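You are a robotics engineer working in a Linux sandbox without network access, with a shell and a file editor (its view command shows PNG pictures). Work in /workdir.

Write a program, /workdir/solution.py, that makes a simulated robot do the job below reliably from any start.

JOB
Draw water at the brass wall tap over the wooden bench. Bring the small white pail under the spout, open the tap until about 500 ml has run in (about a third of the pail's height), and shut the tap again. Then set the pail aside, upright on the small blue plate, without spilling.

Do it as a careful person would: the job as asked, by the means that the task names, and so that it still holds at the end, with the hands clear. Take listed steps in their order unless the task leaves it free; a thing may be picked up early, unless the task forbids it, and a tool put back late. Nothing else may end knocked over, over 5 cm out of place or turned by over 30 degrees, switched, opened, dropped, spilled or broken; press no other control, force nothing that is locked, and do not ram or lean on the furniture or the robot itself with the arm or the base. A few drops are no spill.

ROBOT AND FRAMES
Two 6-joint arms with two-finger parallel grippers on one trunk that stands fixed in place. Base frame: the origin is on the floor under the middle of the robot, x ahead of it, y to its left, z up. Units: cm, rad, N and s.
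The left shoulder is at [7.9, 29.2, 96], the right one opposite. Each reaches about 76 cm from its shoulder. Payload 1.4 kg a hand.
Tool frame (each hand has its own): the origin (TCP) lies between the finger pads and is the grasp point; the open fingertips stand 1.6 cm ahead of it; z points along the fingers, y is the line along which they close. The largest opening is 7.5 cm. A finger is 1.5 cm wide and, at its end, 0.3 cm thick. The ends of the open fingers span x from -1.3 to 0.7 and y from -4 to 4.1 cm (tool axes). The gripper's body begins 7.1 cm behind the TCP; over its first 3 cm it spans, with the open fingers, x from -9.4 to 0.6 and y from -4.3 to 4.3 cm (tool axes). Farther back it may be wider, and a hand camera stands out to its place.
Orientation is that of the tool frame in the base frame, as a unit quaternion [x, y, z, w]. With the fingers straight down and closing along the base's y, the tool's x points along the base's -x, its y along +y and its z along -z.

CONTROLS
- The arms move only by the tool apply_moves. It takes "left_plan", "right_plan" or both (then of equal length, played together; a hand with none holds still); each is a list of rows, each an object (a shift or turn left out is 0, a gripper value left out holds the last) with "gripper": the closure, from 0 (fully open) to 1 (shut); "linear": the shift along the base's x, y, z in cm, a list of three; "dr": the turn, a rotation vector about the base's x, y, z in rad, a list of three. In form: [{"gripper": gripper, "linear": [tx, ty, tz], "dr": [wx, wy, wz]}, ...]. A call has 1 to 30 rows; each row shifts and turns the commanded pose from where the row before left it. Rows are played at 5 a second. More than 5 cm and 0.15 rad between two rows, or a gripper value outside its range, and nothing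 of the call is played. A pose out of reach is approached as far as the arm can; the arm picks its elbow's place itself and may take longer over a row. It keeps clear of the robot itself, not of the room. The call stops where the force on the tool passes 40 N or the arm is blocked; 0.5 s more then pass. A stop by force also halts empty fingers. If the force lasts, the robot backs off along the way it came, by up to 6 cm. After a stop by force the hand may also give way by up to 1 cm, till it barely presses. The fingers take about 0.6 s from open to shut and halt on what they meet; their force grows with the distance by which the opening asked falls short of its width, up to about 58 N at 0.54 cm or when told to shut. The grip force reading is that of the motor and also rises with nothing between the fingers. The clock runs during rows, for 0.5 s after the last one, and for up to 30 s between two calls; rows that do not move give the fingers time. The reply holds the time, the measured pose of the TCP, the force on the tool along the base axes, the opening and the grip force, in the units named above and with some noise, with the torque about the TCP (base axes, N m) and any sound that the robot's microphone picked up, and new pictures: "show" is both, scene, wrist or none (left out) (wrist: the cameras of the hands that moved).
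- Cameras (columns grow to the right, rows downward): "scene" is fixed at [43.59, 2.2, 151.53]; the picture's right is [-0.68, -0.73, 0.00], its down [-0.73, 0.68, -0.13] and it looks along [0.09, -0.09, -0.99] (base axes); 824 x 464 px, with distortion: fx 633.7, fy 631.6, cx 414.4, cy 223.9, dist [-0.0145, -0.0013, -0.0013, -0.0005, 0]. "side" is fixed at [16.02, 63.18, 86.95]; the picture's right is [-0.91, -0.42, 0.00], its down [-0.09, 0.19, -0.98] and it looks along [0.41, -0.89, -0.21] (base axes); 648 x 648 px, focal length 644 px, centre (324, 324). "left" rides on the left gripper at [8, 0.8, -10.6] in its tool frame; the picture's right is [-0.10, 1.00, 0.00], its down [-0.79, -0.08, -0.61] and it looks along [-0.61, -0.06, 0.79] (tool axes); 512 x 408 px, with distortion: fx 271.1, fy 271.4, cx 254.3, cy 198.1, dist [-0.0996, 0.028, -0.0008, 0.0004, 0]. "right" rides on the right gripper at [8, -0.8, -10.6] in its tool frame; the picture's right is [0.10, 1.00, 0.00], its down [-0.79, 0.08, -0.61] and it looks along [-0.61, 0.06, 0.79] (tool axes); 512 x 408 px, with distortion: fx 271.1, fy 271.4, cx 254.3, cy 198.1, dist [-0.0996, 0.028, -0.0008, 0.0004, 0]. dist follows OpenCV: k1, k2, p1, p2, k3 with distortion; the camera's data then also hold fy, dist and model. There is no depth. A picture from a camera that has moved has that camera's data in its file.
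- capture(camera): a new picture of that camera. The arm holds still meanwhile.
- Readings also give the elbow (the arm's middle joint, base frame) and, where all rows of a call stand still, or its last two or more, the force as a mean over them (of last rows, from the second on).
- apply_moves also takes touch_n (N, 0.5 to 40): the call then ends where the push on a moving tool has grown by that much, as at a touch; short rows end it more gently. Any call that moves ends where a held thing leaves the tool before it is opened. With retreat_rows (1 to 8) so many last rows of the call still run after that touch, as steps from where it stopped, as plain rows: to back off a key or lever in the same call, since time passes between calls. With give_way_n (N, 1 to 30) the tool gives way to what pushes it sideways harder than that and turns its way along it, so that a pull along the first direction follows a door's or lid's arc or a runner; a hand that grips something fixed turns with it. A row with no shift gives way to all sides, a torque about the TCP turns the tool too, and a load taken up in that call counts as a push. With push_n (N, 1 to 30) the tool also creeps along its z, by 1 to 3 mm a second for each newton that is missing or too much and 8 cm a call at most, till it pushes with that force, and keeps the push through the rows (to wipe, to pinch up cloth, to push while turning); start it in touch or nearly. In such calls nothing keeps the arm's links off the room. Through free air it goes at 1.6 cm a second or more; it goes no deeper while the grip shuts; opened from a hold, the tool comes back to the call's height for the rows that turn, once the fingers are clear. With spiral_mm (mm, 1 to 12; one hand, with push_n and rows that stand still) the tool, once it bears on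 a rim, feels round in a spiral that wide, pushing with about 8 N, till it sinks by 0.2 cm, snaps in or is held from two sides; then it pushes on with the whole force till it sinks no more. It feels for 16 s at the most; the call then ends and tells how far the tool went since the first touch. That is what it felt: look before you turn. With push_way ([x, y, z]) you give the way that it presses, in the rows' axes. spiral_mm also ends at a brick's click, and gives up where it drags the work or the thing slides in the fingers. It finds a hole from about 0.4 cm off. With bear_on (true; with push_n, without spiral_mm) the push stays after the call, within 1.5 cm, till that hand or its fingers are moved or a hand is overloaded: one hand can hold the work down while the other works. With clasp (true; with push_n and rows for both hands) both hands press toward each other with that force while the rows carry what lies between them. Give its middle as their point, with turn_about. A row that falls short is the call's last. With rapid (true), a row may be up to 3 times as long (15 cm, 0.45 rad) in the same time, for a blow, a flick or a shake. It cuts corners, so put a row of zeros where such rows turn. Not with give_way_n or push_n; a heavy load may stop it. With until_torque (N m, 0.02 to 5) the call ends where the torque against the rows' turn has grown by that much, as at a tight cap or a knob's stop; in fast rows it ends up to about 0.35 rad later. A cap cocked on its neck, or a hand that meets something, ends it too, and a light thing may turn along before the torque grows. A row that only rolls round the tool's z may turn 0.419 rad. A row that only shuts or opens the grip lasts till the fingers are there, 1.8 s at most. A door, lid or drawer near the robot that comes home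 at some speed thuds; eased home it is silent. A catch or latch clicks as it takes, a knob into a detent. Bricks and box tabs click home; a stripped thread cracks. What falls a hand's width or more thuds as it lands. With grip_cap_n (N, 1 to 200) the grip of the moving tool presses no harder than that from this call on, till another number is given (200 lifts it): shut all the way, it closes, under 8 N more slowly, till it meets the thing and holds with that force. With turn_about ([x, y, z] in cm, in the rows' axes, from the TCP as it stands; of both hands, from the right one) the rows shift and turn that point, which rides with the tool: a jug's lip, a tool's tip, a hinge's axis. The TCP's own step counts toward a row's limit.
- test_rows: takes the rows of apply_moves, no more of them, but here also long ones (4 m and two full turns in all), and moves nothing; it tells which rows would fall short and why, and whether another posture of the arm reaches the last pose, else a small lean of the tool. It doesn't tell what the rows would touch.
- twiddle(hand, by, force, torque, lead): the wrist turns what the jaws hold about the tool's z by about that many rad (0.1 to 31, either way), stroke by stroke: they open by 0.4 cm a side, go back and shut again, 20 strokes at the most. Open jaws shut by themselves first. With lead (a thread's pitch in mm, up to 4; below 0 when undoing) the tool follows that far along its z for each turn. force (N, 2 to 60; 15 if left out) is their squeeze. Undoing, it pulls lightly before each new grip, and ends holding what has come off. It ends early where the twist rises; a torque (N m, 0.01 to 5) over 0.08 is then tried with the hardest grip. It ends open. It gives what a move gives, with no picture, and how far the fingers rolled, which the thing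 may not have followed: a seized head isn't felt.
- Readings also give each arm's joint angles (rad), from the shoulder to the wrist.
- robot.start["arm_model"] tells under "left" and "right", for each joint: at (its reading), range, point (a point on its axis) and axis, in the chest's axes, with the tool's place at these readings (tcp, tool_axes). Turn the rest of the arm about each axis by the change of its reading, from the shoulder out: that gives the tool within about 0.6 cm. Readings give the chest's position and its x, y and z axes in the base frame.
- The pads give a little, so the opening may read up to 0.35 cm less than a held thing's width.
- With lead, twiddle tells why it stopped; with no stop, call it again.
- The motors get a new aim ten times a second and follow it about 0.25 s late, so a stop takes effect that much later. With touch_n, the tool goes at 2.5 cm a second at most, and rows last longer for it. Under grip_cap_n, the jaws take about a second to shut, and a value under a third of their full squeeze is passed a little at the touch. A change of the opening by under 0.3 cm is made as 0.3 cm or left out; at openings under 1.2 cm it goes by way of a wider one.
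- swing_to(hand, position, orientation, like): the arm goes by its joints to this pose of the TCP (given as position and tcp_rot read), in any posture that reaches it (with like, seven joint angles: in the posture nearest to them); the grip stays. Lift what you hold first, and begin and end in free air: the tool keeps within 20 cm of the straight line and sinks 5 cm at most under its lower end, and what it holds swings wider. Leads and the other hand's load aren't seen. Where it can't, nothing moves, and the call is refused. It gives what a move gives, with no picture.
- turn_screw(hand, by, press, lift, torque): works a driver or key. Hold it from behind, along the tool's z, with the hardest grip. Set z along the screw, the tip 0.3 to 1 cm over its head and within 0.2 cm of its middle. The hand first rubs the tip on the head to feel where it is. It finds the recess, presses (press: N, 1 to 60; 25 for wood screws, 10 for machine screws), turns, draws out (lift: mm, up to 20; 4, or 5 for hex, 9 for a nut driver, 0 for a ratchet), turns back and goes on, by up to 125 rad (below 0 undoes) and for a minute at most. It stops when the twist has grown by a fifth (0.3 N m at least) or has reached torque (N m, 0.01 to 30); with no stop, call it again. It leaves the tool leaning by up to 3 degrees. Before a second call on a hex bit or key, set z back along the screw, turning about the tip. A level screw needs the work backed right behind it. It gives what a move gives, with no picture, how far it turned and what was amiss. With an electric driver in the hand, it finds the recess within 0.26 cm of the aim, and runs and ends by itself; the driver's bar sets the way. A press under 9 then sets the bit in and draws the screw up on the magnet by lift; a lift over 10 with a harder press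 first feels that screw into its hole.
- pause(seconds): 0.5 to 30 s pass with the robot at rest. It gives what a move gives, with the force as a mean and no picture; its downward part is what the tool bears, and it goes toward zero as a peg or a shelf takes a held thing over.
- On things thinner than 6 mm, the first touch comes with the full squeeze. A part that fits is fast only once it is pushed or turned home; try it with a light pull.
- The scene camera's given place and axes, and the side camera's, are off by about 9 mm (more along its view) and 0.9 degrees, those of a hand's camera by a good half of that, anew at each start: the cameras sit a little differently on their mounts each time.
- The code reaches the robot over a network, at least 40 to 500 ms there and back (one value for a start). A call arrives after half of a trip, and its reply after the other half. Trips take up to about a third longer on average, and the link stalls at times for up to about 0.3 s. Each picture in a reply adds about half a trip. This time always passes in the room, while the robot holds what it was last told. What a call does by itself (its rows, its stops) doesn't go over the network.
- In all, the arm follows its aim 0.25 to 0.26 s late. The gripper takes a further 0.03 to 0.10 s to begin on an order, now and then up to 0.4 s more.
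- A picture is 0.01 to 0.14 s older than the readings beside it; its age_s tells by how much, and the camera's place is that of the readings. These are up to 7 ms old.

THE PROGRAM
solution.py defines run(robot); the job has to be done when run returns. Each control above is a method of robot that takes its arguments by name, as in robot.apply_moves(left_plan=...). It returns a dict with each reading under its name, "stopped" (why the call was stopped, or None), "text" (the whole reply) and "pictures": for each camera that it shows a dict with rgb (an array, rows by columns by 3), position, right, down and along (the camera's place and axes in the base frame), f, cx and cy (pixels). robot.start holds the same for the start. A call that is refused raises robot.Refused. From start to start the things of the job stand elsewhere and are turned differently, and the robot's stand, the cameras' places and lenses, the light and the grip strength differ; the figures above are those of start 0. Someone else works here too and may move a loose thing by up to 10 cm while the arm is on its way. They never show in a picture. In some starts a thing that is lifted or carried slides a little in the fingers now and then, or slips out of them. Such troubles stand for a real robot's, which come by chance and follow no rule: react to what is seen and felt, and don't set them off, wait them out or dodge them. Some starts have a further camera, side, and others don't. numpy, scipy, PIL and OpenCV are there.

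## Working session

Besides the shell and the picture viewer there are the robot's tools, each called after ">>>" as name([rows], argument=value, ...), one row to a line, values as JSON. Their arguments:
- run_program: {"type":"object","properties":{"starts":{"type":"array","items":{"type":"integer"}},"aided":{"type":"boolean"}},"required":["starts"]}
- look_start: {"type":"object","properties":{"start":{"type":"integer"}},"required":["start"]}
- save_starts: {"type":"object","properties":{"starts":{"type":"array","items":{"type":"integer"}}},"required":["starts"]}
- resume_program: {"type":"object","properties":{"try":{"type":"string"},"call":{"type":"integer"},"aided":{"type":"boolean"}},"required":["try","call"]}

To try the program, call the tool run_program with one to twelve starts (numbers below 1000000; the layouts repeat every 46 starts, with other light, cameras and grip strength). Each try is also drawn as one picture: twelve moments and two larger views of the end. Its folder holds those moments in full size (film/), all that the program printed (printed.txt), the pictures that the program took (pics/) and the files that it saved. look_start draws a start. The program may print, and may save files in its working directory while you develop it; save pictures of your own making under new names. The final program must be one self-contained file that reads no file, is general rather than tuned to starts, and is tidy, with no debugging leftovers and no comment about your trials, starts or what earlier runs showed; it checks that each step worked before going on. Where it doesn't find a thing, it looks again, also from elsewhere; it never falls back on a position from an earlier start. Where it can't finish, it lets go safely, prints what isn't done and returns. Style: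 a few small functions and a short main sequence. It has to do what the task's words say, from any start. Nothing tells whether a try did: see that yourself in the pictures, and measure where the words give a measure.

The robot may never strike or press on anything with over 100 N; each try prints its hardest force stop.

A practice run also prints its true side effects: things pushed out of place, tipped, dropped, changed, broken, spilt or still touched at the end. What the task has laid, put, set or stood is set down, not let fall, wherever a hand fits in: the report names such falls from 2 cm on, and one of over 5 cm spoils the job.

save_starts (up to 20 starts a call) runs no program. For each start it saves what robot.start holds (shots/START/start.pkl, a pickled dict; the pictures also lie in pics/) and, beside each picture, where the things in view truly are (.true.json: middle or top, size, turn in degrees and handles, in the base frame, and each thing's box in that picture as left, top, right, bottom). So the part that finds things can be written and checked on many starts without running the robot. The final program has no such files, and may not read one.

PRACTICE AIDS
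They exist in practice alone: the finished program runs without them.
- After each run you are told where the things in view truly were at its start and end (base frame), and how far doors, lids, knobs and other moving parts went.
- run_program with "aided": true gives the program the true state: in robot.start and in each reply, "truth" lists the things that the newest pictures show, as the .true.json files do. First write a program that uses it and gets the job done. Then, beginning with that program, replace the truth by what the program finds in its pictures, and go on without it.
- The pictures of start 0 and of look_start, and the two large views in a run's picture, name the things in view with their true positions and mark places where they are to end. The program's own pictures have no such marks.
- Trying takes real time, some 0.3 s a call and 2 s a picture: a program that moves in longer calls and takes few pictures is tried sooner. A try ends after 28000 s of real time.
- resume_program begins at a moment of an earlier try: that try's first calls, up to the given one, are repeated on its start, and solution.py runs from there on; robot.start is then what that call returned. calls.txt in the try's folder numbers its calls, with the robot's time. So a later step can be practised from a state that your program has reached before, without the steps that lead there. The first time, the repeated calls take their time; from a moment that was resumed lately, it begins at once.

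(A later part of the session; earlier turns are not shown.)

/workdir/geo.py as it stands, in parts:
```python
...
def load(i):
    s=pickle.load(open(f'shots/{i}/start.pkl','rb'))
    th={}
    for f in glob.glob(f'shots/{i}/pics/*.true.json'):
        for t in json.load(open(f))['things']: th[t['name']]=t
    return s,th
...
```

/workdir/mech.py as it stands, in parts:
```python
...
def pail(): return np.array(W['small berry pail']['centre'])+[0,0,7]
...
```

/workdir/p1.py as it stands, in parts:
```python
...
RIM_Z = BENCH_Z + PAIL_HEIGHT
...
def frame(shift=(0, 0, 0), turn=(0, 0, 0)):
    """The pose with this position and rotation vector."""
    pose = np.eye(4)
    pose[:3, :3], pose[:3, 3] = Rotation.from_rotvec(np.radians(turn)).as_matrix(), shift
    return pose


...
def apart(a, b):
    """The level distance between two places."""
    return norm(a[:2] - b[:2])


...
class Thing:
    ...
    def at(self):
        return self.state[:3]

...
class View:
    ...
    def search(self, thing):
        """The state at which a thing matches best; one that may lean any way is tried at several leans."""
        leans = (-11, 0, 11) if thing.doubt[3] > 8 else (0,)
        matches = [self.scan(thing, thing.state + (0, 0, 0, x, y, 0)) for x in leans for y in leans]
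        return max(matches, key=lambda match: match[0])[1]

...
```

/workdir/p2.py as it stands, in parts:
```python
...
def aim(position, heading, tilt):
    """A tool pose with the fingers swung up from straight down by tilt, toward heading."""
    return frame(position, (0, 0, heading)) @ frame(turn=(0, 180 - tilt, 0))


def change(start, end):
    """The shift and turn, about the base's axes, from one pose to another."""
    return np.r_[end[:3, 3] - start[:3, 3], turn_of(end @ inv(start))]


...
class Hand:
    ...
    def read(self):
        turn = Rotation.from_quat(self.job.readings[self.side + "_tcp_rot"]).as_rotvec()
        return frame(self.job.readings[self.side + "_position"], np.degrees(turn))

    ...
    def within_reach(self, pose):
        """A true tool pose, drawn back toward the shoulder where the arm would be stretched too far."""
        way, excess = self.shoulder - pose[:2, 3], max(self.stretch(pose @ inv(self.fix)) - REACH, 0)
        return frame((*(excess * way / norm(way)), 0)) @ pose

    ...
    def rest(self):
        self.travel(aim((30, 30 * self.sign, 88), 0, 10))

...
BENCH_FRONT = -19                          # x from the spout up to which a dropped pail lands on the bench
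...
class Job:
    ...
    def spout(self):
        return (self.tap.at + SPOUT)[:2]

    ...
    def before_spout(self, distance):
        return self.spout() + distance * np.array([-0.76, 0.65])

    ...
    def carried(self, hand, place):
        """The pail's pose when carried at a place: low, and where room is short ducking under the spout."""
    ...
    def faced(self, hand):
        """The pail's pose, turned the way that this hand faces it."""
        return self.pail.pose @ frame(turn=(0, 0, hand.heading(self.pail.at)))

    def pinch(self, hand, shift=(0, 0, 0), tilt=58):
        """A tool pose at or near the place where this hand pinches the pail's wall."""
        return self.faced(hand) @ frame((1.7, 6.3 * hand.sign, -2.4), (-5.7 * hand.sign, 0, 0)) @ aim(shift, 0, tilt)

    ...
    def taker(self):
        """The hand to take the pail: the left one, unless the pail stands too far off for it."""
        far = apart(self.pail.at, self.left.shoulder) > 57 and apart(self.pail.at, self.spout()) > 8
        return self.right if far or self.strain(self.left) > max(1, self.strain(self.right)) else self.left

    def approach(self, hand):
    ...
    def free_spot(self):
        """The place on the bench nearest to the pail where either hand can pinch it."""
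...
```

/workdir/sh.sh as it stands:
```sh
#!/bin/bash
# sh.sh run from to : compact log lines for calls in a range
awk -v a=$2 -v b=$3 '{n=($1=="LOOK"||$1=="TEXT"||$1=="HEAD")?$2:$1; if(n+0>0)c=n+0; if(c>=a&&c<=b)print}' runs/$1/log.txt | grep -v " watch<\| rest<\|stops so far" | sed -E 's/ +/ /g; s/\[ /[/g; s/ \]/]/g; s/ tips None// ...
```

```bash
cd /workdir && ./sh.sh 061_start6010 1 70 200 | grep -v "^ head\|^ plate\|^ pail"; echo; tail -40 runs/061_start6010/log.txt | sed -E 's/ +/ /g' | cut -c1-220
```

```text
 1 r grip 4.5 -> 4.53 0.1
 TEXT 2 None ["right hand out of reach, approached as far as the arm can: row 2 (row 2: the arm would meet the robot's body; short by 1.0 cm and 0.0 rad)"]
 2 r t61.8 let_go<secure<work to [28.2 -50.1 65.98] err [5.08 -0.19 -6.98] [0.1 0. -0.1] F [-0.1, 0.5, -3.1] w 4.53 el 2.295 ht -3/60 lag [0. -0. -0. 0. 0. -0.] 
 TEXT 3 None ["right hand out of reach, approached as far as the arm can: row 1 (row 1: the arm would meet the robot's body; short by 0.3 cm and 0.0 rad)"]
 3 r t62.7 let_go<secure<work to [28.2 -50.1 65.98] err [5.08 -0.19 -6.98] [0.1 0. -0.1] F [0.4, 1.1, -3.4] w 4.53 el 2.295 ht -3/60 lag [0. -0. -0. 0. 0. -0.] 
 TEXT 4 None ["right hand out of reach, approached as far as the arm can: row 1 (row 1: the arm would meet the robot's body; short by 0.3 cm and 0.0 rad)"]
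 4 r t63.7 let_go<secure<work to [28.2 -50.1 65.98] err [5.08 -0.2 -6.98] [0.1 0. -0.1] F [1.0, 0.9, -3.5] w 4.53 el 2.295 ht -3/60 lag [0. -0. -0. 0. 0. -0.] 
 5 r grip 7.5 -> 7.5 0.0
 6 l t66.2 travel<rest<locate<wor to [30. 30. 88.] err [0.03 0.01 0.] [-0.2 -0.1 -0.4] F [3.1, -1.0, -0.7] w 7.5 el 2.255 ht -1/10 lag [-0. -0. 0. 0.2 0.1 0.4] 
 TEXT 7 None ["right hand out of reach, approached as far as the arm can: row 1 (row 1: the arm would meet the robot's body; short by 0.4 cm and 0.0 rad)"]
 7 r t67.3 travel<watch<survey<lo to [31.92 -18.24 84.75] err [1.37 -32.04 -25.72] [12.7 -44.4 -30.3] F [1.5, 0.6, -3.5] w 7.5 el 2.295 ht -2/60 lag [0. -0. -0. 0.1 0.1 -0.4] 
 TEXT 8 None ["right hand out of reach, approached as far as the arm can: row 1 (row 1: the arm would meet the robot's body; short by 0.4 cm and 0.0 rad)"]
 8 r t68.4 travel<watch<survey<lo to [31.92 -18.24 84.75] err [1.37 -32.05 -25.71] [12.7 -44.4 -30.3] F [1.1, 0.6, -2.3] w 7.5 el 2.295 ht -2/60 lag [0. -0. -0. 0.1 0.1 -0.4] 
 TEXT 9 None ["right hand out of reach, approached as far as the arm can: row 1 (row 1: the arm would meet the robot's body; short by 0.3 cm and 0.0 rad)"]
 9 r t69.4 travel<watch<survey<lo to [31.92 -18.24 84.75] err [1.37 -32.05 -25.71] [12.6 -44.4 -30.3] F [0.3, 1.4, -3.4] w 7.5 el 2.295 ht -2/60 lag [0. -0. -0. 0.1 0.1 -0.4] 
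 TEXT 10 None ["right hand out of reach, approached as far as the arm can: row 2 (row 2: the arm would meet the robot's body; short by 0.6 cm and 0.052 rad)"]
 10 r t70.6 travel<watch<survey<lo to [36.29 -50.29 69.04] err [-3. -0.01 -9.99] [1.9 -45.1 -4.9] F [1.8, -0.1, -3.7] w 7.5 el 2.297 ht -2/60 lag [0. -0. -0. 0.1 0.1 -0.4] 
 11 r t73.6 travel<watch<survey<lo to [36.29 -50.29 69.04] err [-0.12 -0.27 -0.21] [0.5 -1.6 0.1] F [-0.4, -0.7, -1.7] w 7.5 el 2.019 ht -0/17 lag [0.1 0.2 0.2 -0.7 1.7 -0.4] 
 12 r t77.4 travel<watch<survey<lo to [31.92 -18.24 84.75] err [0.25 -0.38 0.12] [-0.3 0. 0.4] F [-0.6, -0.6, -2.2] w 7.5 el 2.231 ht 24/14 lag [-0.1 0.6 0. -1.1 1.2 -0.8] 
LOOK 13 right t78.5 survey<locate<work {'tap': 0.96, 'plate': 1.0, 'pail': 0.14} fix [-0.17 -0.43 -0.14] [-2.75 1.53 -0.27]
 14 r t83.3 travel<watch<survey<lo to [33.43 -10.27 91.17] err [0.1 -0.11 -0.1] [-0.6 -0.3 -0.6] F [-1.6, -2.6, -2.1] w 7.5 el 2.026 ht 39/23 lag [-0.2 0.7 0.1 -0.6 1.3 -0.2] 
LOOK 15 right t84.3 survey<locate<work {'tap': 0.8, 'plate': 0.64, 'pail': 0.28} fix [0.46 -0.55 -0.59] [-3.77 1.3 -0.39]
 16 r t89.2 travel<watch<survey<lo to [32.09 -25.51 80.24] err [0.18 0.18 0.62] [0.4 -1.1 1.] F [-3.7, -0.1, 3.2] w 7.5 el 2.236 ht 30/7 lag [-0.4 0.5 -0.5 -0.4 2.5 -1.2] 
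LOOK 17 right t90.1 survey<locate<work {'tap': 0.08, 'plate': 1.0, 'pail': 0.74} fix [0.02 -0.42 0.19] [-0.96 2.91 0.1]
 18 l t93.4 travel<rest<approach<t to [30. 30. 88.] err [0. -0.01 0.01] [-0.2 -0.1 -0.] F [1.3, 0.7, -0.3] w 7.5 el 2.257 ht -1/10 lag [0. -0. -0. 0.4 0.2 0.4] 
 19 r grip 6 -> 6.01 0.0
 20 r t97.8 approach<take<fetch<wo to [37.83 -50.02 69.61] err [-0.04 0.07 0.08] [-0.9 0.5 -0.6] F [-1.2, 3.0, 2.3] w 6.01 el 1.855 ht 47/31 lag [-0.3 0.5 -0.6 -0.3 1.8 -0.3] 
LOOK 21 right t98.8 approach<take<fetch<work {'tap': 0.12, 'plate': 1.0, 'pail': 0.78} fix [0.31 -0.13 0.74] [1.34 0.93 -0.2] tips [-0.17 -0.46 -0.41]
 22 r t101.3 approach<take<fetch<wo to [37.47 -49.86 63.03] err [-0.03 -0.07 0.2] [0.9 -0.1 0.2] F [-3.4, 1.9, 4.0] w 6.01 el 1.831 ht 47/29 lag [-0.3 0.6 -0.8 -1.2 1.9 -0.5] 
LOOK 23 right t102.4 approach<take<fetch<work {'tap': 0.0, 'plate': 0.88, 'pail': 0.85} fix [0.32 -0.1 0.49] [2.4 1.39 -0.62] tips [-0.09 -0.47 -0.42]
 24 r t106.8 take<fetch<work to [41.77 -47.88 56.19] err [-0.13 -0.36 -0.23] [-0.7 0.4 -0.] F [-2.7, 2.2, 5.9] w 6.01 el 1.669 ht 38/57 lag [-0.2 0.9 -0.6 -0.2 1.7 -0.3] 
 25 r grip 0 -> 1.14 57.9
 26 r t109.9 take to [41.93 -48.35 58.56] err [-0.66 0.59 -0.98] [0.6 0.8 -0.2] F [2.1, -1.3, -7.8] w 1.14 el 1.74 ht 38/57 lag [0.2 0.4 0.2 -1. 1.3 -0.2] 
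 27 r t111.3 take to [41.93 -48.35 58.56] err [-0.19 0.27 -0.24] [-0. 0.2 0.4] F [0.9, -1.3, -5.9] w 1.14 el 1.74 ht 38/57 lag [0.4 0.2 0.5 -1. 1.1 -0.6] 
 28 r t112.9 carry to [41.6 -45.64 58.4] err [0.05 -0.15 0.12] [0.1 -0.1 -0.1] F [1.9, -2.3, -7.1] w 1.14 el 1.84 ht 39/57 lag [0.3 0.3 0.3 -1. 1.3 -0.4] 
 29 r t114.8 carry to [41.47 -43.2 58.48] err [-0.03 -0.04 0.03] [0.2 -0.1 -0.1] F [-0.1, -0.9, -4.6] w 1.14 el 1.929 ht 39/57 lag [0.3 0.4 0.3 -1.3 1.4 -0.4] 
 30 r t116.6 carry to [41.33 -40.76 58.56] err [0.07 -0.04 0.05] [0. 0.3 0.2] F [0.2, -1.3, -2.5] w 1.14 el 2.005 ht 40/57 lag [0.3 0.4 0.3 -1.3 1. -0.6] 
 31 r t118.4 carry to [41.38 -38.07 58.59] err [0.2 -0.27 0.16] [-0.2 -0.2 0.] F [0.2, -1.8, -3.4] w 1.14 el 2.075 ht 40/57 lag [0.1 0.7 0.1 -1.1 1.2 -0.6] 
 32 r t120.2 carry to [41.35 -35.33 58.58] err [0.48 -0.16 0.52] [-0.6 -0.7 0.1] F [1.0, -1.2, 0.4] w 1.14 el 2.15 ht 39/57 lag [-0.4 0.8 -0.4 -0.5 1.9 -0.8] 
 33 r t121.6 carry to [41.35 -35.33 58.58] err [-0.02 -0.06 0.05] [-0.5 -0.2 -0.5] F [0.1, -0.2, 2.0] w 1.14 el 2.155 ht 39/57 lag [-0.4 0.9 -0.5 0. 2.1 -0.2] 
 34 r t123.5 carry to [41.33 -32.6 58.56] err [0.08 0.14 -0.04] [0.3 -0.1 0.1] F [0.7, -2.1, -0.2] w 1.14 el 2.19 ht 40/58 lag [-0.5 0.8 -0.4 -0.3 2.2 -0.3] 
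 35 r t125.3 carry to [41.48 -29.53 59.3] err [-0.76 0.17 -0.62] [0.2 1.3 -0.2] F [0.4, -1.4, -3.2] w 1.14 el 2.241 ht 41/57 lag [0.3 0.6 0.2 -0.5 1. -0.2] 
 36 r t126.7 carry to [41.48 -29.53 59.3] err [-0.1 0.11 -0.05] [-0. 0.4 -0.1] F [-0.7, 1.4, -1.8] w 1.14 el 2.241 ht 41/57 lag [0.4 0.5 0.2 -0.5 0.6 -0.1] 
 37 r t128.5 carry to [41.54 -26.59 60.08] err [-0.08 -0.03 -0.14] [0.1 -0.1 -0.2] F [0.0, -0.6, -3.7] w 1.14 el 2.276 ht 42/58 lag [0.5 0.5 0.4 -0.7 0.7 0.] 
 38 r t130.3 carry to [41.6 -23.66 60.86] err [0.04 -0.23 0.03] [0.3 0.1 0.1] F [0.2, -1.2, -3.9] w 1.14 el 2.3 ht 44/57 lag [0.4 0.7 0.3 -1. 0.5 -0.1] 
 39 r t132.1 carry to [41.8 -20.72 60.88] err [0.09 -0. 0.09] [-0.4 -0.2 0.1] F [-1.0, -0.1, -2.3] w 1.14 el 2.286 ht 46/57 lag [0.3 0.7 0.2 -0.6 0.6 -0.2] 
 40 r t134.0 carry to [41.95 -17.54 60.87] err [0.2 -0.11 0.29] [0. -0.6 0.] F [-1.8, -1.1, -1.3] w 1.14 el 2.26 ht 49/58 lag [0.1 0.8 -0. -0.6 1.2 -0.2] 
 41 r t135.8 carry to [42.08 -14.35 60.86] err [0.34 0.05 0.27] [0. -0.6 -0.] F [-0.9, -1.1, 1.2] w 1.14 el 2.218 ht 52/58 lag [-0.2 0.8 -0.3 -0.7 1.7 -0.2] 
 42 r t137.6 carry to [42.35 -11.6 61.04] err [0.15 0.09 0.12] [0.2 -0. 0.2] F [1.1, -1.3, 1.4] w 1.14 el 2.185 ht 53/58 lag [-0.4 0.7 -0.4 -0.9 1.7 -0.4] 
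 43 r t139.4 carry to [42.29 -8.89 60.95] err [-0.05 -0.15 -0.1] [-0. -0. -0.3] F [-2.0, 0.2, 0.1] w 1.14 el 2.152 ht 54/57 lag [-0.3 0.9 -0.3 -1. 1.7 -0.1] 
 44 r t141.2 carry to [42.22 -6.19 60.86] err [-0.04 0.11 0.04] [0. 0. 0.1] F [-0.3, -1.1, 1.8] w 1.14 el 2.103 ht 55/57 lag [-0.3 0.7 -0.4 -1. 1.7 -0.2] 
 45 r t142.8 carry to [42.18 -3.84 60.89] err [0.02 0.01 0.08] [0. -0.2 0.3] F [-1.5, -0.7, 2.5] w 1.14 el 2.063 ht 55/57 lag [-0.3 0.7 -0.5 -1.1 1.9 -0.5] 
 46 r t144.4 carry to [42.19 -1.6 60.87] err [-0.01 -0.09 0.03] [-0.3 0.2 0.2] F [-0.8, -1.0, 1.8] w 1.14 el 2.016 ht 55/57 lag [-0.3 0.8 -0.5 -0.7 1.7 -0.6] 
 47 r t146.0 carry to [42.19 0.63 60.86] err [-0.01 -0.06 -0.07] [-0.3 0. -0.1] F [-1.3, -3.3, 4.8] w 1.14 el 1.963 ht 54/57 lag [-0.3 0.9 -0.4 -0.4 1.7 -0.5] 
 48 r t147.8 carry to [42.14 3.31 60.82] err [-0.03 0. 0.08] [0.5 0. 0.1] F [-0.9, -0.9, 2.4] w 1.14 el 1.899 ht 54/57 lag [-0.3 0.9 -0.5 -0.8 1.7 -0.7] 
 49 r t149.6 carry to [42.09 6.05 60.86] err [-0. -0.06 -0.12] [0.2 -0.1 -0.1] F [-0.5, -2.4, 2.7] w 1.14 el 1.819 ht 52/57 lag [-0.2 0.9 -0.4 -1. 1.8 -0.6] 
 50 r t151.2 carry to [42.04 8. 60.23] err [0.06 -0.05 0.01] [-0.2 0.2 -0.1] F [-2.0, -2.5, 2.4] w 1.14 el 1.74 ht 51/57 lag [-0.3 1. -0.4 -0.7 1.6 -0.5] 
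 51 r t152.8 carry to [41.98 10.01 59.73] err [0.03 0.13 0.04] [-0.1 0.1 -0.] F [-2.1, -2.1, 2.9] w 1.14 el 1.651 ht 50/57 lag [-0.3 0.9 -0.4 -0.5 1.5 -0.5] 
 52 r t156.4 set_down<fetch<work to [42.01 10.13 54.56] err [1.24 2.28 3.09] [4.8 -1.5 0.3] F [-2.8, -3.2, 13.5] w 1.14 el 1.463 ht 51/62 lag [-1.6 -1.4 -3.5 -5.3 3. -0.6] 
 53 r t158.8 relax<set_down<fetch<w to [43.25 12.41 57.65] err [0.17 -0.32 0.4] [1.1 -1.2 -0.] F [-1.0, 1.3, 1.3] w 1.14 el 1.489 ht 51/64 lag [-0.2 0.3 -0.4 -1.1 1.2 0.] 
 54 r grip 4.5 -> 4.53 0.1
 55 r t162.5 let_go<set_down<fetch< to [40.22 7.76 64.7] err [-0.27 -0.49 -0.97] [-0.9 0.6 -0.3] F [0.8, 2.2, -4.0] w 4.53 el 1.95 ht 51/63 lag [0.1 0.8 0.5 -0.4 0.8 0.3] 
 56 r grip 7.5 -> 7.5 0.0
 57 r t168.1 travel<rest<set_down<f to [29.64 -29.79 87.57] err [-0.02 0.5 0.45] [0.5 -0.3 0.6] F [-2.8, 0.2, -2.6] w 7.5 el 2.264 ht -9/10 lag [0.1 0.3 0. -0.4 1.3 -0.8] 
 58 r t169.3 travel<rest<approach<t to [29.64 -29.79 87.57] err [0.14 -0.07 0.42] [-0.1 -0.5 0.1] F [-1.3, 0.0, -0.2] w 7.5 el 2.265 ht -13/10 lag [-0. 0.4 -0.4 -0.2 1.8 -0.9] 
 59 l grip 6 -> 6.01 0.0
 60 l t173.7 approach<take<fetch<wo to [38.85 18.49 69.73] err [0.03 0.29 0.16] [0.1 0.1 0.6] F [-2.8, 0.8, 2.8] w 6.01 el 2.236 ht -60/28 lag [-0. -0.3 -0.2 0.5 -0. -0.2] 
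LOOK 61 left t174.7 approach<take<fetch<work {'tap': 0.95, 'plate': 0.41, 'pail': 0.89} fix [0.59 -0.34 0.72] [2.65 -2.9 -1.] tips [-0.23 -0.22 -0.43]
 62 l t177.7 approach<take<fetch<wo to [40.5 17.73 63.06] err [0.17 -0.19 0.26] [-0. -0.6 -0.3] F [-1.6, 0.9, 2.4] w 6.01 el 2.089 ht -60/30 lag [-0.2 -0.1 -0.5 0.5 0.6 0.1] 
LOOK 63 left t178.7 approach<take<fetch<work {'tap': 0.52, 'plate': 0.0, 'pail': 0.85} fix [0.94 -0.34 0.67] [3. -2.97 -1.54] tips [-0.25 -0.22 -0.39]
 64 l t183.3 take<fetch<work to [44.48 15.88 55.86] err [0.17 0.25 -0.05] [0.3 -0.2 -0.] F [-0.1, 0.8, 2.8] w 6.01 el 1.974 ht -50/59 lag [-0.4 -0.4 -0.4 0.1 0.9 0.1] 
 65 l grip 0 -> 1.17 58.0
 66 l t186.3 take to [44.83 15.91 58.14] err [-1. 0.12 -1.12] [0.5 1.5 0.2] F [-0.1, -0.1, -4.2] w 1.17 el 2.039 ht -50/58 lag [0.4 -0.3 0.5 0.2 -0.2 0.2] 
 67 l t187.8 take to [44.83 15.91 58.14] err [-0.23 0.14 -0.12] [0.3 0.7 0.1] F [-0.7, -1.4, -2.6] w 1.17 el 2.046 ht -50/59 lag [0.6 -0.4 0.6 -0.1 -0.9 0.1] 
 68 l t189.4 take to [44.8 15.91 60.29] err [0.34 -0.08 0.04] [0.1 -0.6 -0.1] F [-0.3, 0.0, -3.8] w 1.17 el 2.098 ht -50/60 lag [0.3 -0.3 0.6 -0.2 -0.2 0.2] 
 69 l t191.0 carry to [46.14 14.01 60.42] err [-0.26 0.03 -0.04] [-0. 0.5 -0.3] F [-1.4, 1.1, -4.5] w 1.17 el 2.072 ht -48/59 lag [0.6 -0.4 0.6 -0.2 -0.7 0.4] 
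 70 l t192.6 carry to [47.12 12.18 60.5] err [0.04 0.07 0.19] [0.2 -0.5 -0.3] F [-1.8, 1.3, -0.9] w 1.17 el 2.03 ht -45/60 lag [0.5 -0.4 0.4 -0.4 -0.2 0.7] 

 184 l t406.2 hold to [50.24 4.49 61.55] err [-0.27 0.14 -0.52] [ 0.3 0.4 -0.2] F [1.2, -1.3, -10.0] w 1.19 el 1.218 ht 21/35 lag [ 2.4 -2. 3.4 -3. -4.3 0.5] 
 185 l t407.6 hold to [50.24 4.49 61.55] err [-0.03 -0.09 0.02] [-0. -0. -0.2] F [2.0, -1.3, -8.4] w 1.19 el 1.218 ht 20/35 lag [ 2.5 -1.9 3.4 -2.9 -4.3 0.7] 
 186 l t409.0 hold to [49.63 5.03 61.45] err [ 0.12 -0.17 0.31] [-0.4 -0.2 -0.1] F [4.7, -4.0, -10.4] w 1.19 el 1.255 ht 21/35 lag [ 2.3 -1.8 3. -2.5 -4. 0.8] 
LOOK 187 right t410.0 hold<carry<serve<work {'tap': 0.85, 'plate': 0.22, 'pail': 0.51} fix [-0. -0.79 0.17] [-2.96 0.9 -0.5 ] tips None
 head 0.0 (true -0.0) anchor [-0.89 1. ] pail [47.16 0.93 56.46] lean 27.2 true [46.8, 0.2, 57.0] 29
 188 l t412.1 hold to [49.05 5.37 62.24] err [0.12 0.05 0.06] [ 0.1 0.2 -0. ] F [2.5, -0.6, -9.1] w 1.19 el 1.326 ht 22/36 lag [ 2.2 -1.8 3. -2.6 -4.2 0.7] 
 189 l t413.6 hold to [48.35 5.89 62.35] err [-0.03 -0.03 0.11] [-0.1 0.6 0. ] F [4.5, -3.0, -9.7] w 1.19 el 1.391 ht 22/36 lag [ 2.3 -1.8 2.9 -2.5 -4.8 0.6] 
LOOK 190 right t414.6 hold<carry<serve<work {'tap': 0.88, 'plate': 0.22, 'pail': 0.55} fix [ 0.09 -0.76 0.1 ] [-2.97 0.9 -0.49] tips None
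 head 0.0 (true -0.0) anchor [-0.89 1. ] pail [46.07 2.3 56.9 ] lean 27.5 true [45.5, 1.4, 57.5] 29
 191 l t416.9 hold to [47.9 6.29 62.31] err [-0.24 -0.06 -0.09] [ 0.8 -0.2 -0.1] F [3.7, -2.9, -7.6] w 1.19 el 1.539 ht 17/38 lag [ 2.5 -1.7 3. -3.5 -4.6 0.8] 
 192 l t418.7 hold to [47.51 6.69 61.93] err [-0.3 0.16 -0.06] [ 0.6 0.5 -0. ] F [2.4, -2.9, -10.1] w 1.19 el 1.66 ht 11/39 lag [ 2.8 -1.9 3.1 -4.2 -4.9 1. ] 
 193 l t420.5 hold to [47.13 7.06 61.69] err [-0.04 0.06 -0.02] [0.3 0.8 0.2] F [1.4, -2.1, -9.5] w 1.19 el 1.749 ht 5/40 lag [ 2.8 -2. 3.1 -4.7 -5.5 1. ] 
LOOK 194 right t421.6 hold<carry<serve<work {'tap': 0.9, 'plate': 0.2, 'pail': 0.63} fix [ 0.11 -0.76 0.07] [-2.98 0.89 -0.46] tips None
 head 0.0 (true -0.0) anchor [-0.89 1. ] pail [45.11 3.11 56.18] lean 16.1 true [44.2, 2.1, 57.2] 19
 195 l t424.2 carry to [46.38 6.43 61.82] err [-0.12 0.19 -0.21] [0.1 0.5 0.3] F [1.7, -0.7, -8.5] w 1.19 el 1.848 ht -4/42 lag [ 3. -2.1 3.3 -5.2 -5.7 0.8] 
 196 l t426.2 carry to [45.68 5.66 61.99] err [ 0.05 0.27 -0.22] [0.3 0.3 0.5] F [0.4, -0.9, -8.0] w 1.19 el 1.925 ht -11/44 lag [ 2.9 -2.4 3.5 -5.9 -5.6 0.5] 
 197 l t428.2 carry to [45.13 4.68 61.55] err [ 0.86 -0.33 0.86] [-1.1 -0.4 0.2] F [0.7, -0.7, -2.7] w 1.19 el 1.957 ht -18/49 lag [ 2. -2.1 2.6 -5.3 -4.6 0.3] 
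 198 l t429.6 carry to [45.13 4.68 61.55] err [-0.07 0.01 0.21] [-0.1 0.2 -0.3] F [2.7, 0.0, -6.5] w 1.19 el 1.976 ht -18/48 lag [ 2.1 -2.1 2.4 -5.3 -4.8 0.6] 
 199 l t431.6 carry to [44.52 3.37 61.38] err [ 0.06 0.15 -0.28] [0.2 0.5 0.2] F [0.8, -0.3, -4.1] w 1.19 el 1.986 ht -23/52 lag [ 2. -2.2 2.7 -5.9 -4.8 0.2] 
 200 l t433.2 carry to [43.82 1.98 60.94] err [-0.21 0.17 -0.25] [-0. 0.5 -0.2] F [-1.0, -0.5, -3.3] w 1.19 el 1.977 ht -27/52 lag [ 2.3 -2.4 3. -6.2 -4.9 0.4] 
 201 l t434.8 carry to [43.05 0.41 60.78] err [0.15 0.04 0.04] [-0.3 -0. 0.5] F [-1.8, 2.5, -2.6] w 1.19 el 1.957 ht -30/52 lag [ 2.1 -2.4 2.9 -6.2 -4.5 -0.1] 
 202 r t437.2 travel<watch<serve to [ 31.11 -14.48 76.54] err [ 0.1 -0.12 -0.04] [ 0.1 0.3 -0.4] F [1.2, -0.3, 2.5] w 7.5 el 2.416 ht 52/21 lag [-0.4 0.7 -0.5 -1.4 1.6 0.1] 
LOOK 203 right t438.2 serve<work {'tap': 0.13, 'plate': 0.72, 'pail': 0.68} fix [ 0.07 -0.71 0.28] [-3.07 0.5 -0.38] tips None
 plate [39.35 -3.37] true [39.3, -3.9, 46.2] pail [39.44 -2.84 56.81] lean 0.5 true [39.3, -3.9, 56.7] 3
 204 l t440.3 hold to [43.17 0.16 59.36] err [-0.02 0.11 -0.12] [0.3 0. 0.1] F [-0.9, 1.7, -0.1] w 1.12 el 1.909 ht -31/52 lag [ 2.2 -2.6 3.1 -6.6 -4.5 -0.1] 
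 205 l t441.8 hold to [43.19 -0.13 57.94] err [-0.22 0.12 -0.12] [-0.1 0.4 -0.1] F [-0.6, 1.5, -1.1] w 1.12 el 1.868 ht -33/52 lag [ 2.4 -2.7 3.2 -6.6 -4.9 0. ] 
LOOK 206 right t442.8 hold<serve<work {'tap': 0.13, 'plate': 0.7, 'pail': 0.76} fix [ 0.01 -0.47 0.47] [-3.09 0.48 -0.37] tips None
 plate [39.34 -3.07] true [39.3, -3.9, 46.2] pail [39.04 -3.04 54.08] lean 1.0 true [38.9, -4.3, 53.8] 3
 207 l t446.1 set_down<serve<work to [43.24 0.01 55.01] err [ 0.79 -0.71 1.67] [-0.9 -1.5 -0.4] F [-8.4, 7.0, 15.2] w 1.12 el 1.787 ht -34/55 lag [ 1.6 -2. 1.5 -5.7 -3.3 0.4] 
 208 l t448.5 relax<set_down<serve<w to [44.03 -0.7 56.68] err [-0.07 -0.03 0.02] [ 0.3 -0.2 -0.2] F [1.6, -1.9, -3.1] w 1.12 el 1.791 ht -33/55 lag [ 0.1 0. -0. -0.3 0.2 0.2] 
 209 l grip 4.5 -> 4.51 0.1
 210 l t452.1 let_go<set_down<serve< to [39.87 1.66 64.32] err [-0.28 0.44 -0.66] [ 0.6 1. -0.3] F [1.2, 0.1, -4.4] w 4.51 el 2.203 ht -34/55 lag [ 0.2 -0.3 0.4 -0.3 -0.2 0.6] 
 211 l grip 7.5 -> 7.5 0.0
 212 l t457.4 travel<rest<set_down<s to [28.92 29.64 87.62] err [-0.05 -0.42 0.15] [-0.4 -0.2 0.1] F [-1.0, -1.0, -2.9] w 7.5 el 2.309 ht -18/11 lag [0.2 0.2 0.1 0.5 0.3 0.2] 
LOOK 213 right t458.4 measure<inspect<work {'tap': 0.12, 'plate': 0.7, 'pail': 0.85} fix [-0.01 -0.42 0.43] [-3.06 0.48 -0.36] tips None
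 plate [39.9 -4.2] true [39.9, -5.1, 46.2] pail [40.06 -4.2 53.09] lean 1.7 true [40.1, -5.3, 52.7] 0
LEVEL 22.0 s, timed 510, gauge 523 lean 1.7 off 0.2
 214 l t460.4 travel<rest<leave to [28.92 29.64 87.62] err [0.03 0.01 0.21] [ 0. -0.3 0.1] F [-3.5, -0.9, -1.4] w 7.5 el 2.306 ht -15/11 lag [ 0.1 0.2 -0.1 0.4 0.7 0. ] 
 215 r t463.4 travel<rest<leave to [ 30.25 -29.72 87.53] err [-0.46 0.31 -0.59] [0.1 0.7 1.2] F [-0.1, 1.0, -2.5] w 7.5 el 2.32 ht 10/12 lag [ 0.1 0.4 0.1 -0.1 1.2 -1.3] 
Done: the pail stands on the plate with about 510 ml.
```

```bash
cd /workdir && cat > exp_map2.py <<'EOF'


def run(robot):
    import pickle
    job = Job(robot)
    job.right.rest(); job.left.rest()
    out = {}
    for tap, plate in (((59.1, -5), (41, -4)), ((59.1, 5), (36, 19)), ((69.1, 0), (54, 10))):
        job.tap.state[:2] = tap; job.plate.state[:2] = plate
        for dx in (-28, -24, -20, -15, -10, -6):
            for y in (-52, -46, -40, -33, -26, -18, -10, -2, 6, 14, 22, 28):
                job.pail.state[:] = (tap[0] + dx, y, RIM_Z, 0, 0, 0)
                if apart(job.pail.at, job.spout()) < 8: continue
                hand = job.taker()
                P = job.pinch(hand)
                hand.load = inv(P) @ job.faced(hand)
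                place = job.free_spot() if hand is job.right else job.before_spout(10)
                start, end = (complex(*(point - job.spout())) for point in (job.pail.at[:2], place))
                spiral = np.log(end / start); path = []
                for share in np.linspace(0, 1, 2 + int(abs(spiral) / 0.27)):
                    step = start * np.exp(share * spiral)
                    offset = (max(step.real, min(start.real, end.real, BENCH_FRONT)), step.imag)
                    path.append(job.carried(hand, job.spout() + offset) @ inv(hand.load))
                off = lambda T: frame((0, 0, 4)) @ T @ frame((0, 0, -6))
                home = aim((30, 30 * hand.sign, 88), 0, 10)
                seqs = {'take': [hand.within_reach(job.pinch(hand, (-4, -2 * hand.sign, 13), 28)), hand.within_reach(job.pinch(hand, (-4, -2 * hand.sign, 7), 28)), job.pinch(hand, (-2, 0, 4.1), 52), P, off(P), home],
                        'carry': [job.pinch(hand, (-2, 0, 4.1), 52)] + path + [off(path[-1]), home]}
                for name, seq in seqs.items():
                    poses = [hand.read()] + seq
                    rows = [{"linear": c[:3].tolist(), "dr": np.radians(c[3:]).tolist()} for c in (change(a, b) for a, b in zip(poses, poses[1:]))]
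                    try: t = robot.test_rows(**{hand.side + '_plan': rows})['text']
                    except robot.Refused as e: t = 'REF ' + str(e)
                    out[tap, dx, y, name] = (hand.side, len(rows), job.strain(hand), t)
                hand.load = None
    pickle.dump(out, open('map.pkl', 'wb'))
EOF
cat p1.py p2.py exp_map2.py > solution.py
cat > mapv2.py <<'EOF'
import pickle,re,sys,collections
M=pickle.load(open(sys.argv[1],'rb'))
taps=sorted({k[0] for k in M}); xs=sorted({k[1] for k in M}); ys=sorted({k[2] for k in M})[::-1]
why=collections.Counter()
def code(v):
    if v is None: return ''
    side,n,strain,t=v
    if 'every row' in t: return side[0]+'.'
    m=re.search(r'short: row ([\d, ]+) \(row \d+: ([^;]*); short by ([\d.]+)',t)
    if not m: return '?'+t[:20]
    why[m[2]]+=1
    r=m[1].split(', ')
    return side[0]+('B' if 'body' in m[2] else 'J' if 'joint' in m[2] else 'A' if 'other' in m[2] else 'S' if 'stretched' in m[2] else 'O')+r[0]+'-'+r[-1]+'/%d'%n
for name in('take','carry'):
  for tap in taps:
    print(name,tap); print(' '*5+''.join('%-11d'%y for y in ys))
    for x in xs: print('%4.0f '%(tap[0]+x)+''.join('%-11s'%code(M.get((tap,x,y,name))) for y in ys))
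print(why)
EOF
```

```text
(no output)
```

>>> run_program(starts=[30], aided=true)

```text
start 30: the program ran to its end; ended at 95 s after 412 calls; force stops 0; side effects: none; picture: runs/062_start30/film.png
truly, at the start (base frame, cm): small berry pail middle [35.9, -34.6, 52.0], turned -81.0 degrees; side plate middle [39.3, -3.9, 46.2], turned 25.0 degrees; shower flow control middle [58.9, -27.5, 104.0], turned to 0.0 degrees (shut 0.0, open 90.0); tap head middle [59.1, -5.0, 73.5], turned to 0.0 degrees (shut 0.0, open 85.0)
truly, at the end (base frame, cm): small berry pail middle [35.9, -34.6, 52.0], turned -81.0 degrees; side plate middle [39.3, -3.9, 46.2], turned 25.0 degrees; shower flow control middle [58.9, -27.5, 104.0], turned to 0.0 degrees (shut 0.0, open 90.0); tap head middle [59.1, -5.0, 73.5], turned to 0.0 degrees (shut 0.0, open 85.0)
truly, parts that move: shower flow control turns from 0 (shut) to 90 (open) degrees: 0 at the start, 0 to 0 on the way, 0 at the end; tap head turns from 0 (shut) to 85 (open) degrees: 0 at the start, 0 to 0 on the way, 0 at the end
```

```bash
cd /workdir && python mapv2.py runs/062_start30/map.pkl
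```

```text
take (59.1, -5)
     28         22         14         6          -2         -10        -18        -26        -33        -40        -46        -52        
  31 l.         l.         l.         l.         l.         l.         l.         r.         r.         r.         r.         rJ5-5/6    
  35 l.         l.         l.         l.         l.         l.         l.         r.         r.         r.         r.         r.         
  39 l.         l.         l.         l.         l.         l.         l.         r.         r.         r.         r.         r.         
  44 l.         l.         l.         l.         l.         l.         r.         r.         r.         r.         r.         r.         
  49 l.         l.         l.         l.                               r.         r.         r.         r.         r.         r.         
  53 l.         l.         l.         l.                               r.         r.         r.         r.         r.         r.         
take (59.1, 5)
     28         22         14         6          -2         -10        -18        -26        -33        -40        -46        -52        
  31 l.         l.         l.         l.         l.         l.         l.         r.         r.         r.         r.         rJ5-5/6    
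  35 l.         l.         l.         l.         l.         l.         l.         r.         r.         r.         r.         r.         
  39 l.         l.         l.         lJ5-5/6    l.         l.         l.         r.         r.         r.         r.         r.         
  44 l.         l.         l.         l.         l.         l.         r.         r.         r.         r.         r.         r.         
  49 l.         l.         l.                    l.         l.         r.         r.         r.         r.         r.         r.         
  53 l.         l.         l.                               r.         r.         r.         r.         r.         r.         r.         
take (69.1, 0)
     28         22         14         6          -2         -10        -18        -26        -33        -40        -46        -52        
  41 l.         l.         l.         l.         l.         l.         r.         r.         r.         r.         r.         r.         
  45 l.         l.         l.         l.         l.         l.         r.         r.         r.         r.         r.         r.         
  49 l.         l.         l.         l.         l.         l.         r.         r.         r.         r.         r.         r.         
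  54 l.         l.         l.         l.         l.         r.         r.         r.         r.         r.         r.         r.         
  59 l.         l.         l.                               r.         r.         r.         r.         r.         r.         r.         
  63 l.         l.         rS3-5/6                          r.         r.         r.         r.         r.         r.         r.         
carry (59.1, -5)
     28         22         14         6          -2         -10        -18        -26        -33        -40        -46        -52        
  31 l.         l.         l.         l.         l.         l.         l.         r.         r.         r.         r.         r.         
  35 l.         l.         l.         l.         l.         l.         l.         r.         r.         r.         r.         r.         
  39 l.         l.         l.         l.         l.         l.         l.         r.         r.         r.         r.         r.         
  44 l.         l.         l.         l.         l.         l.         r.         r.         r.         r.         r.         r.         
  49 l.         l.         l.         l.                               r.         r.         r.         r.         r.         r.         
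  53 l.         l.         l.         l.                               r.         r.         r.         r.         r.         r.         
carry (59.1, 5)
     28         22         14         6          -2         -10        -18        -26        -33        -40        -46        -52        
  31 l.         l.         l.         l.         l.         l.         l.         r.         r.         r.         r.         r.         
  35 l.         l.         l.         l.         l.         l.         l.         r.         r.         r.         r.         r.         
  39 l.         l.         l.         l.         l.         l.         l.         r.         r.         r.         r.         r.         
  44 l.         l.         l.         l.         l.         l.         r.         r.         r.         r.         r.         r.         
  49 l.         l.         l.                    l.         l.         r.         r.         r.         r.         r.         r.         
  53 l.         l.         l.                               r.         r.         r.         r.         r.         r.         r.         
carry (69.1, 0)
     28         22         14         6          -2         -10        -18        -26        -33        -40        -46        -52        
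  41 l.         l.         l.         l.         l.         l.         r.         r.         r.         r.         r.         r.         
  45 l.         l.         l.         l.         l.         l.         r.         r.         r.         r.         r.         r.         
  49 l.         l.         l.         l.         l.         l.         r.         r.         r.         r.         r.         r.         
  54 l.         l.         l.         l.         l.         r.         r.         r.         r.         r.         r.         r.         
  59 l.         l.         l.                               r.         r.         r.         r.         r.         r.         r.         
  63 l.         l.         rS1-2/11                         r.         r.         r.         r.         r.         r.         r.         
Counter({'joint 6 at its end (1 is at the shoulder)': 2, 'the arm is stretched': 2, 'joint 4 at its end (1 is at the shoulder)': 1})
```

```bash
cd /workdir && python - <<'EOF'
s=open('p2.py').read()
a='''        return self.right if far or self.strain(self.left) > max(1, self.strain(self.right)) else self.left
'''
b='''        left, right = self.strain(self.left), self.strain(self.right)
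        return self.right if (far and right < 1) or left > max(1, right) else self.left
'''
assert s.count(a)==1; open('p2.py','w').write(s.replace(a,b))
EOF
cat p1.py p2.py > solution.py; cp solution.py final_v63.py; cp p2.py p2_v63.py; python -c "import solution" && wc -l solution.py
```

```text
821 solution.py
```

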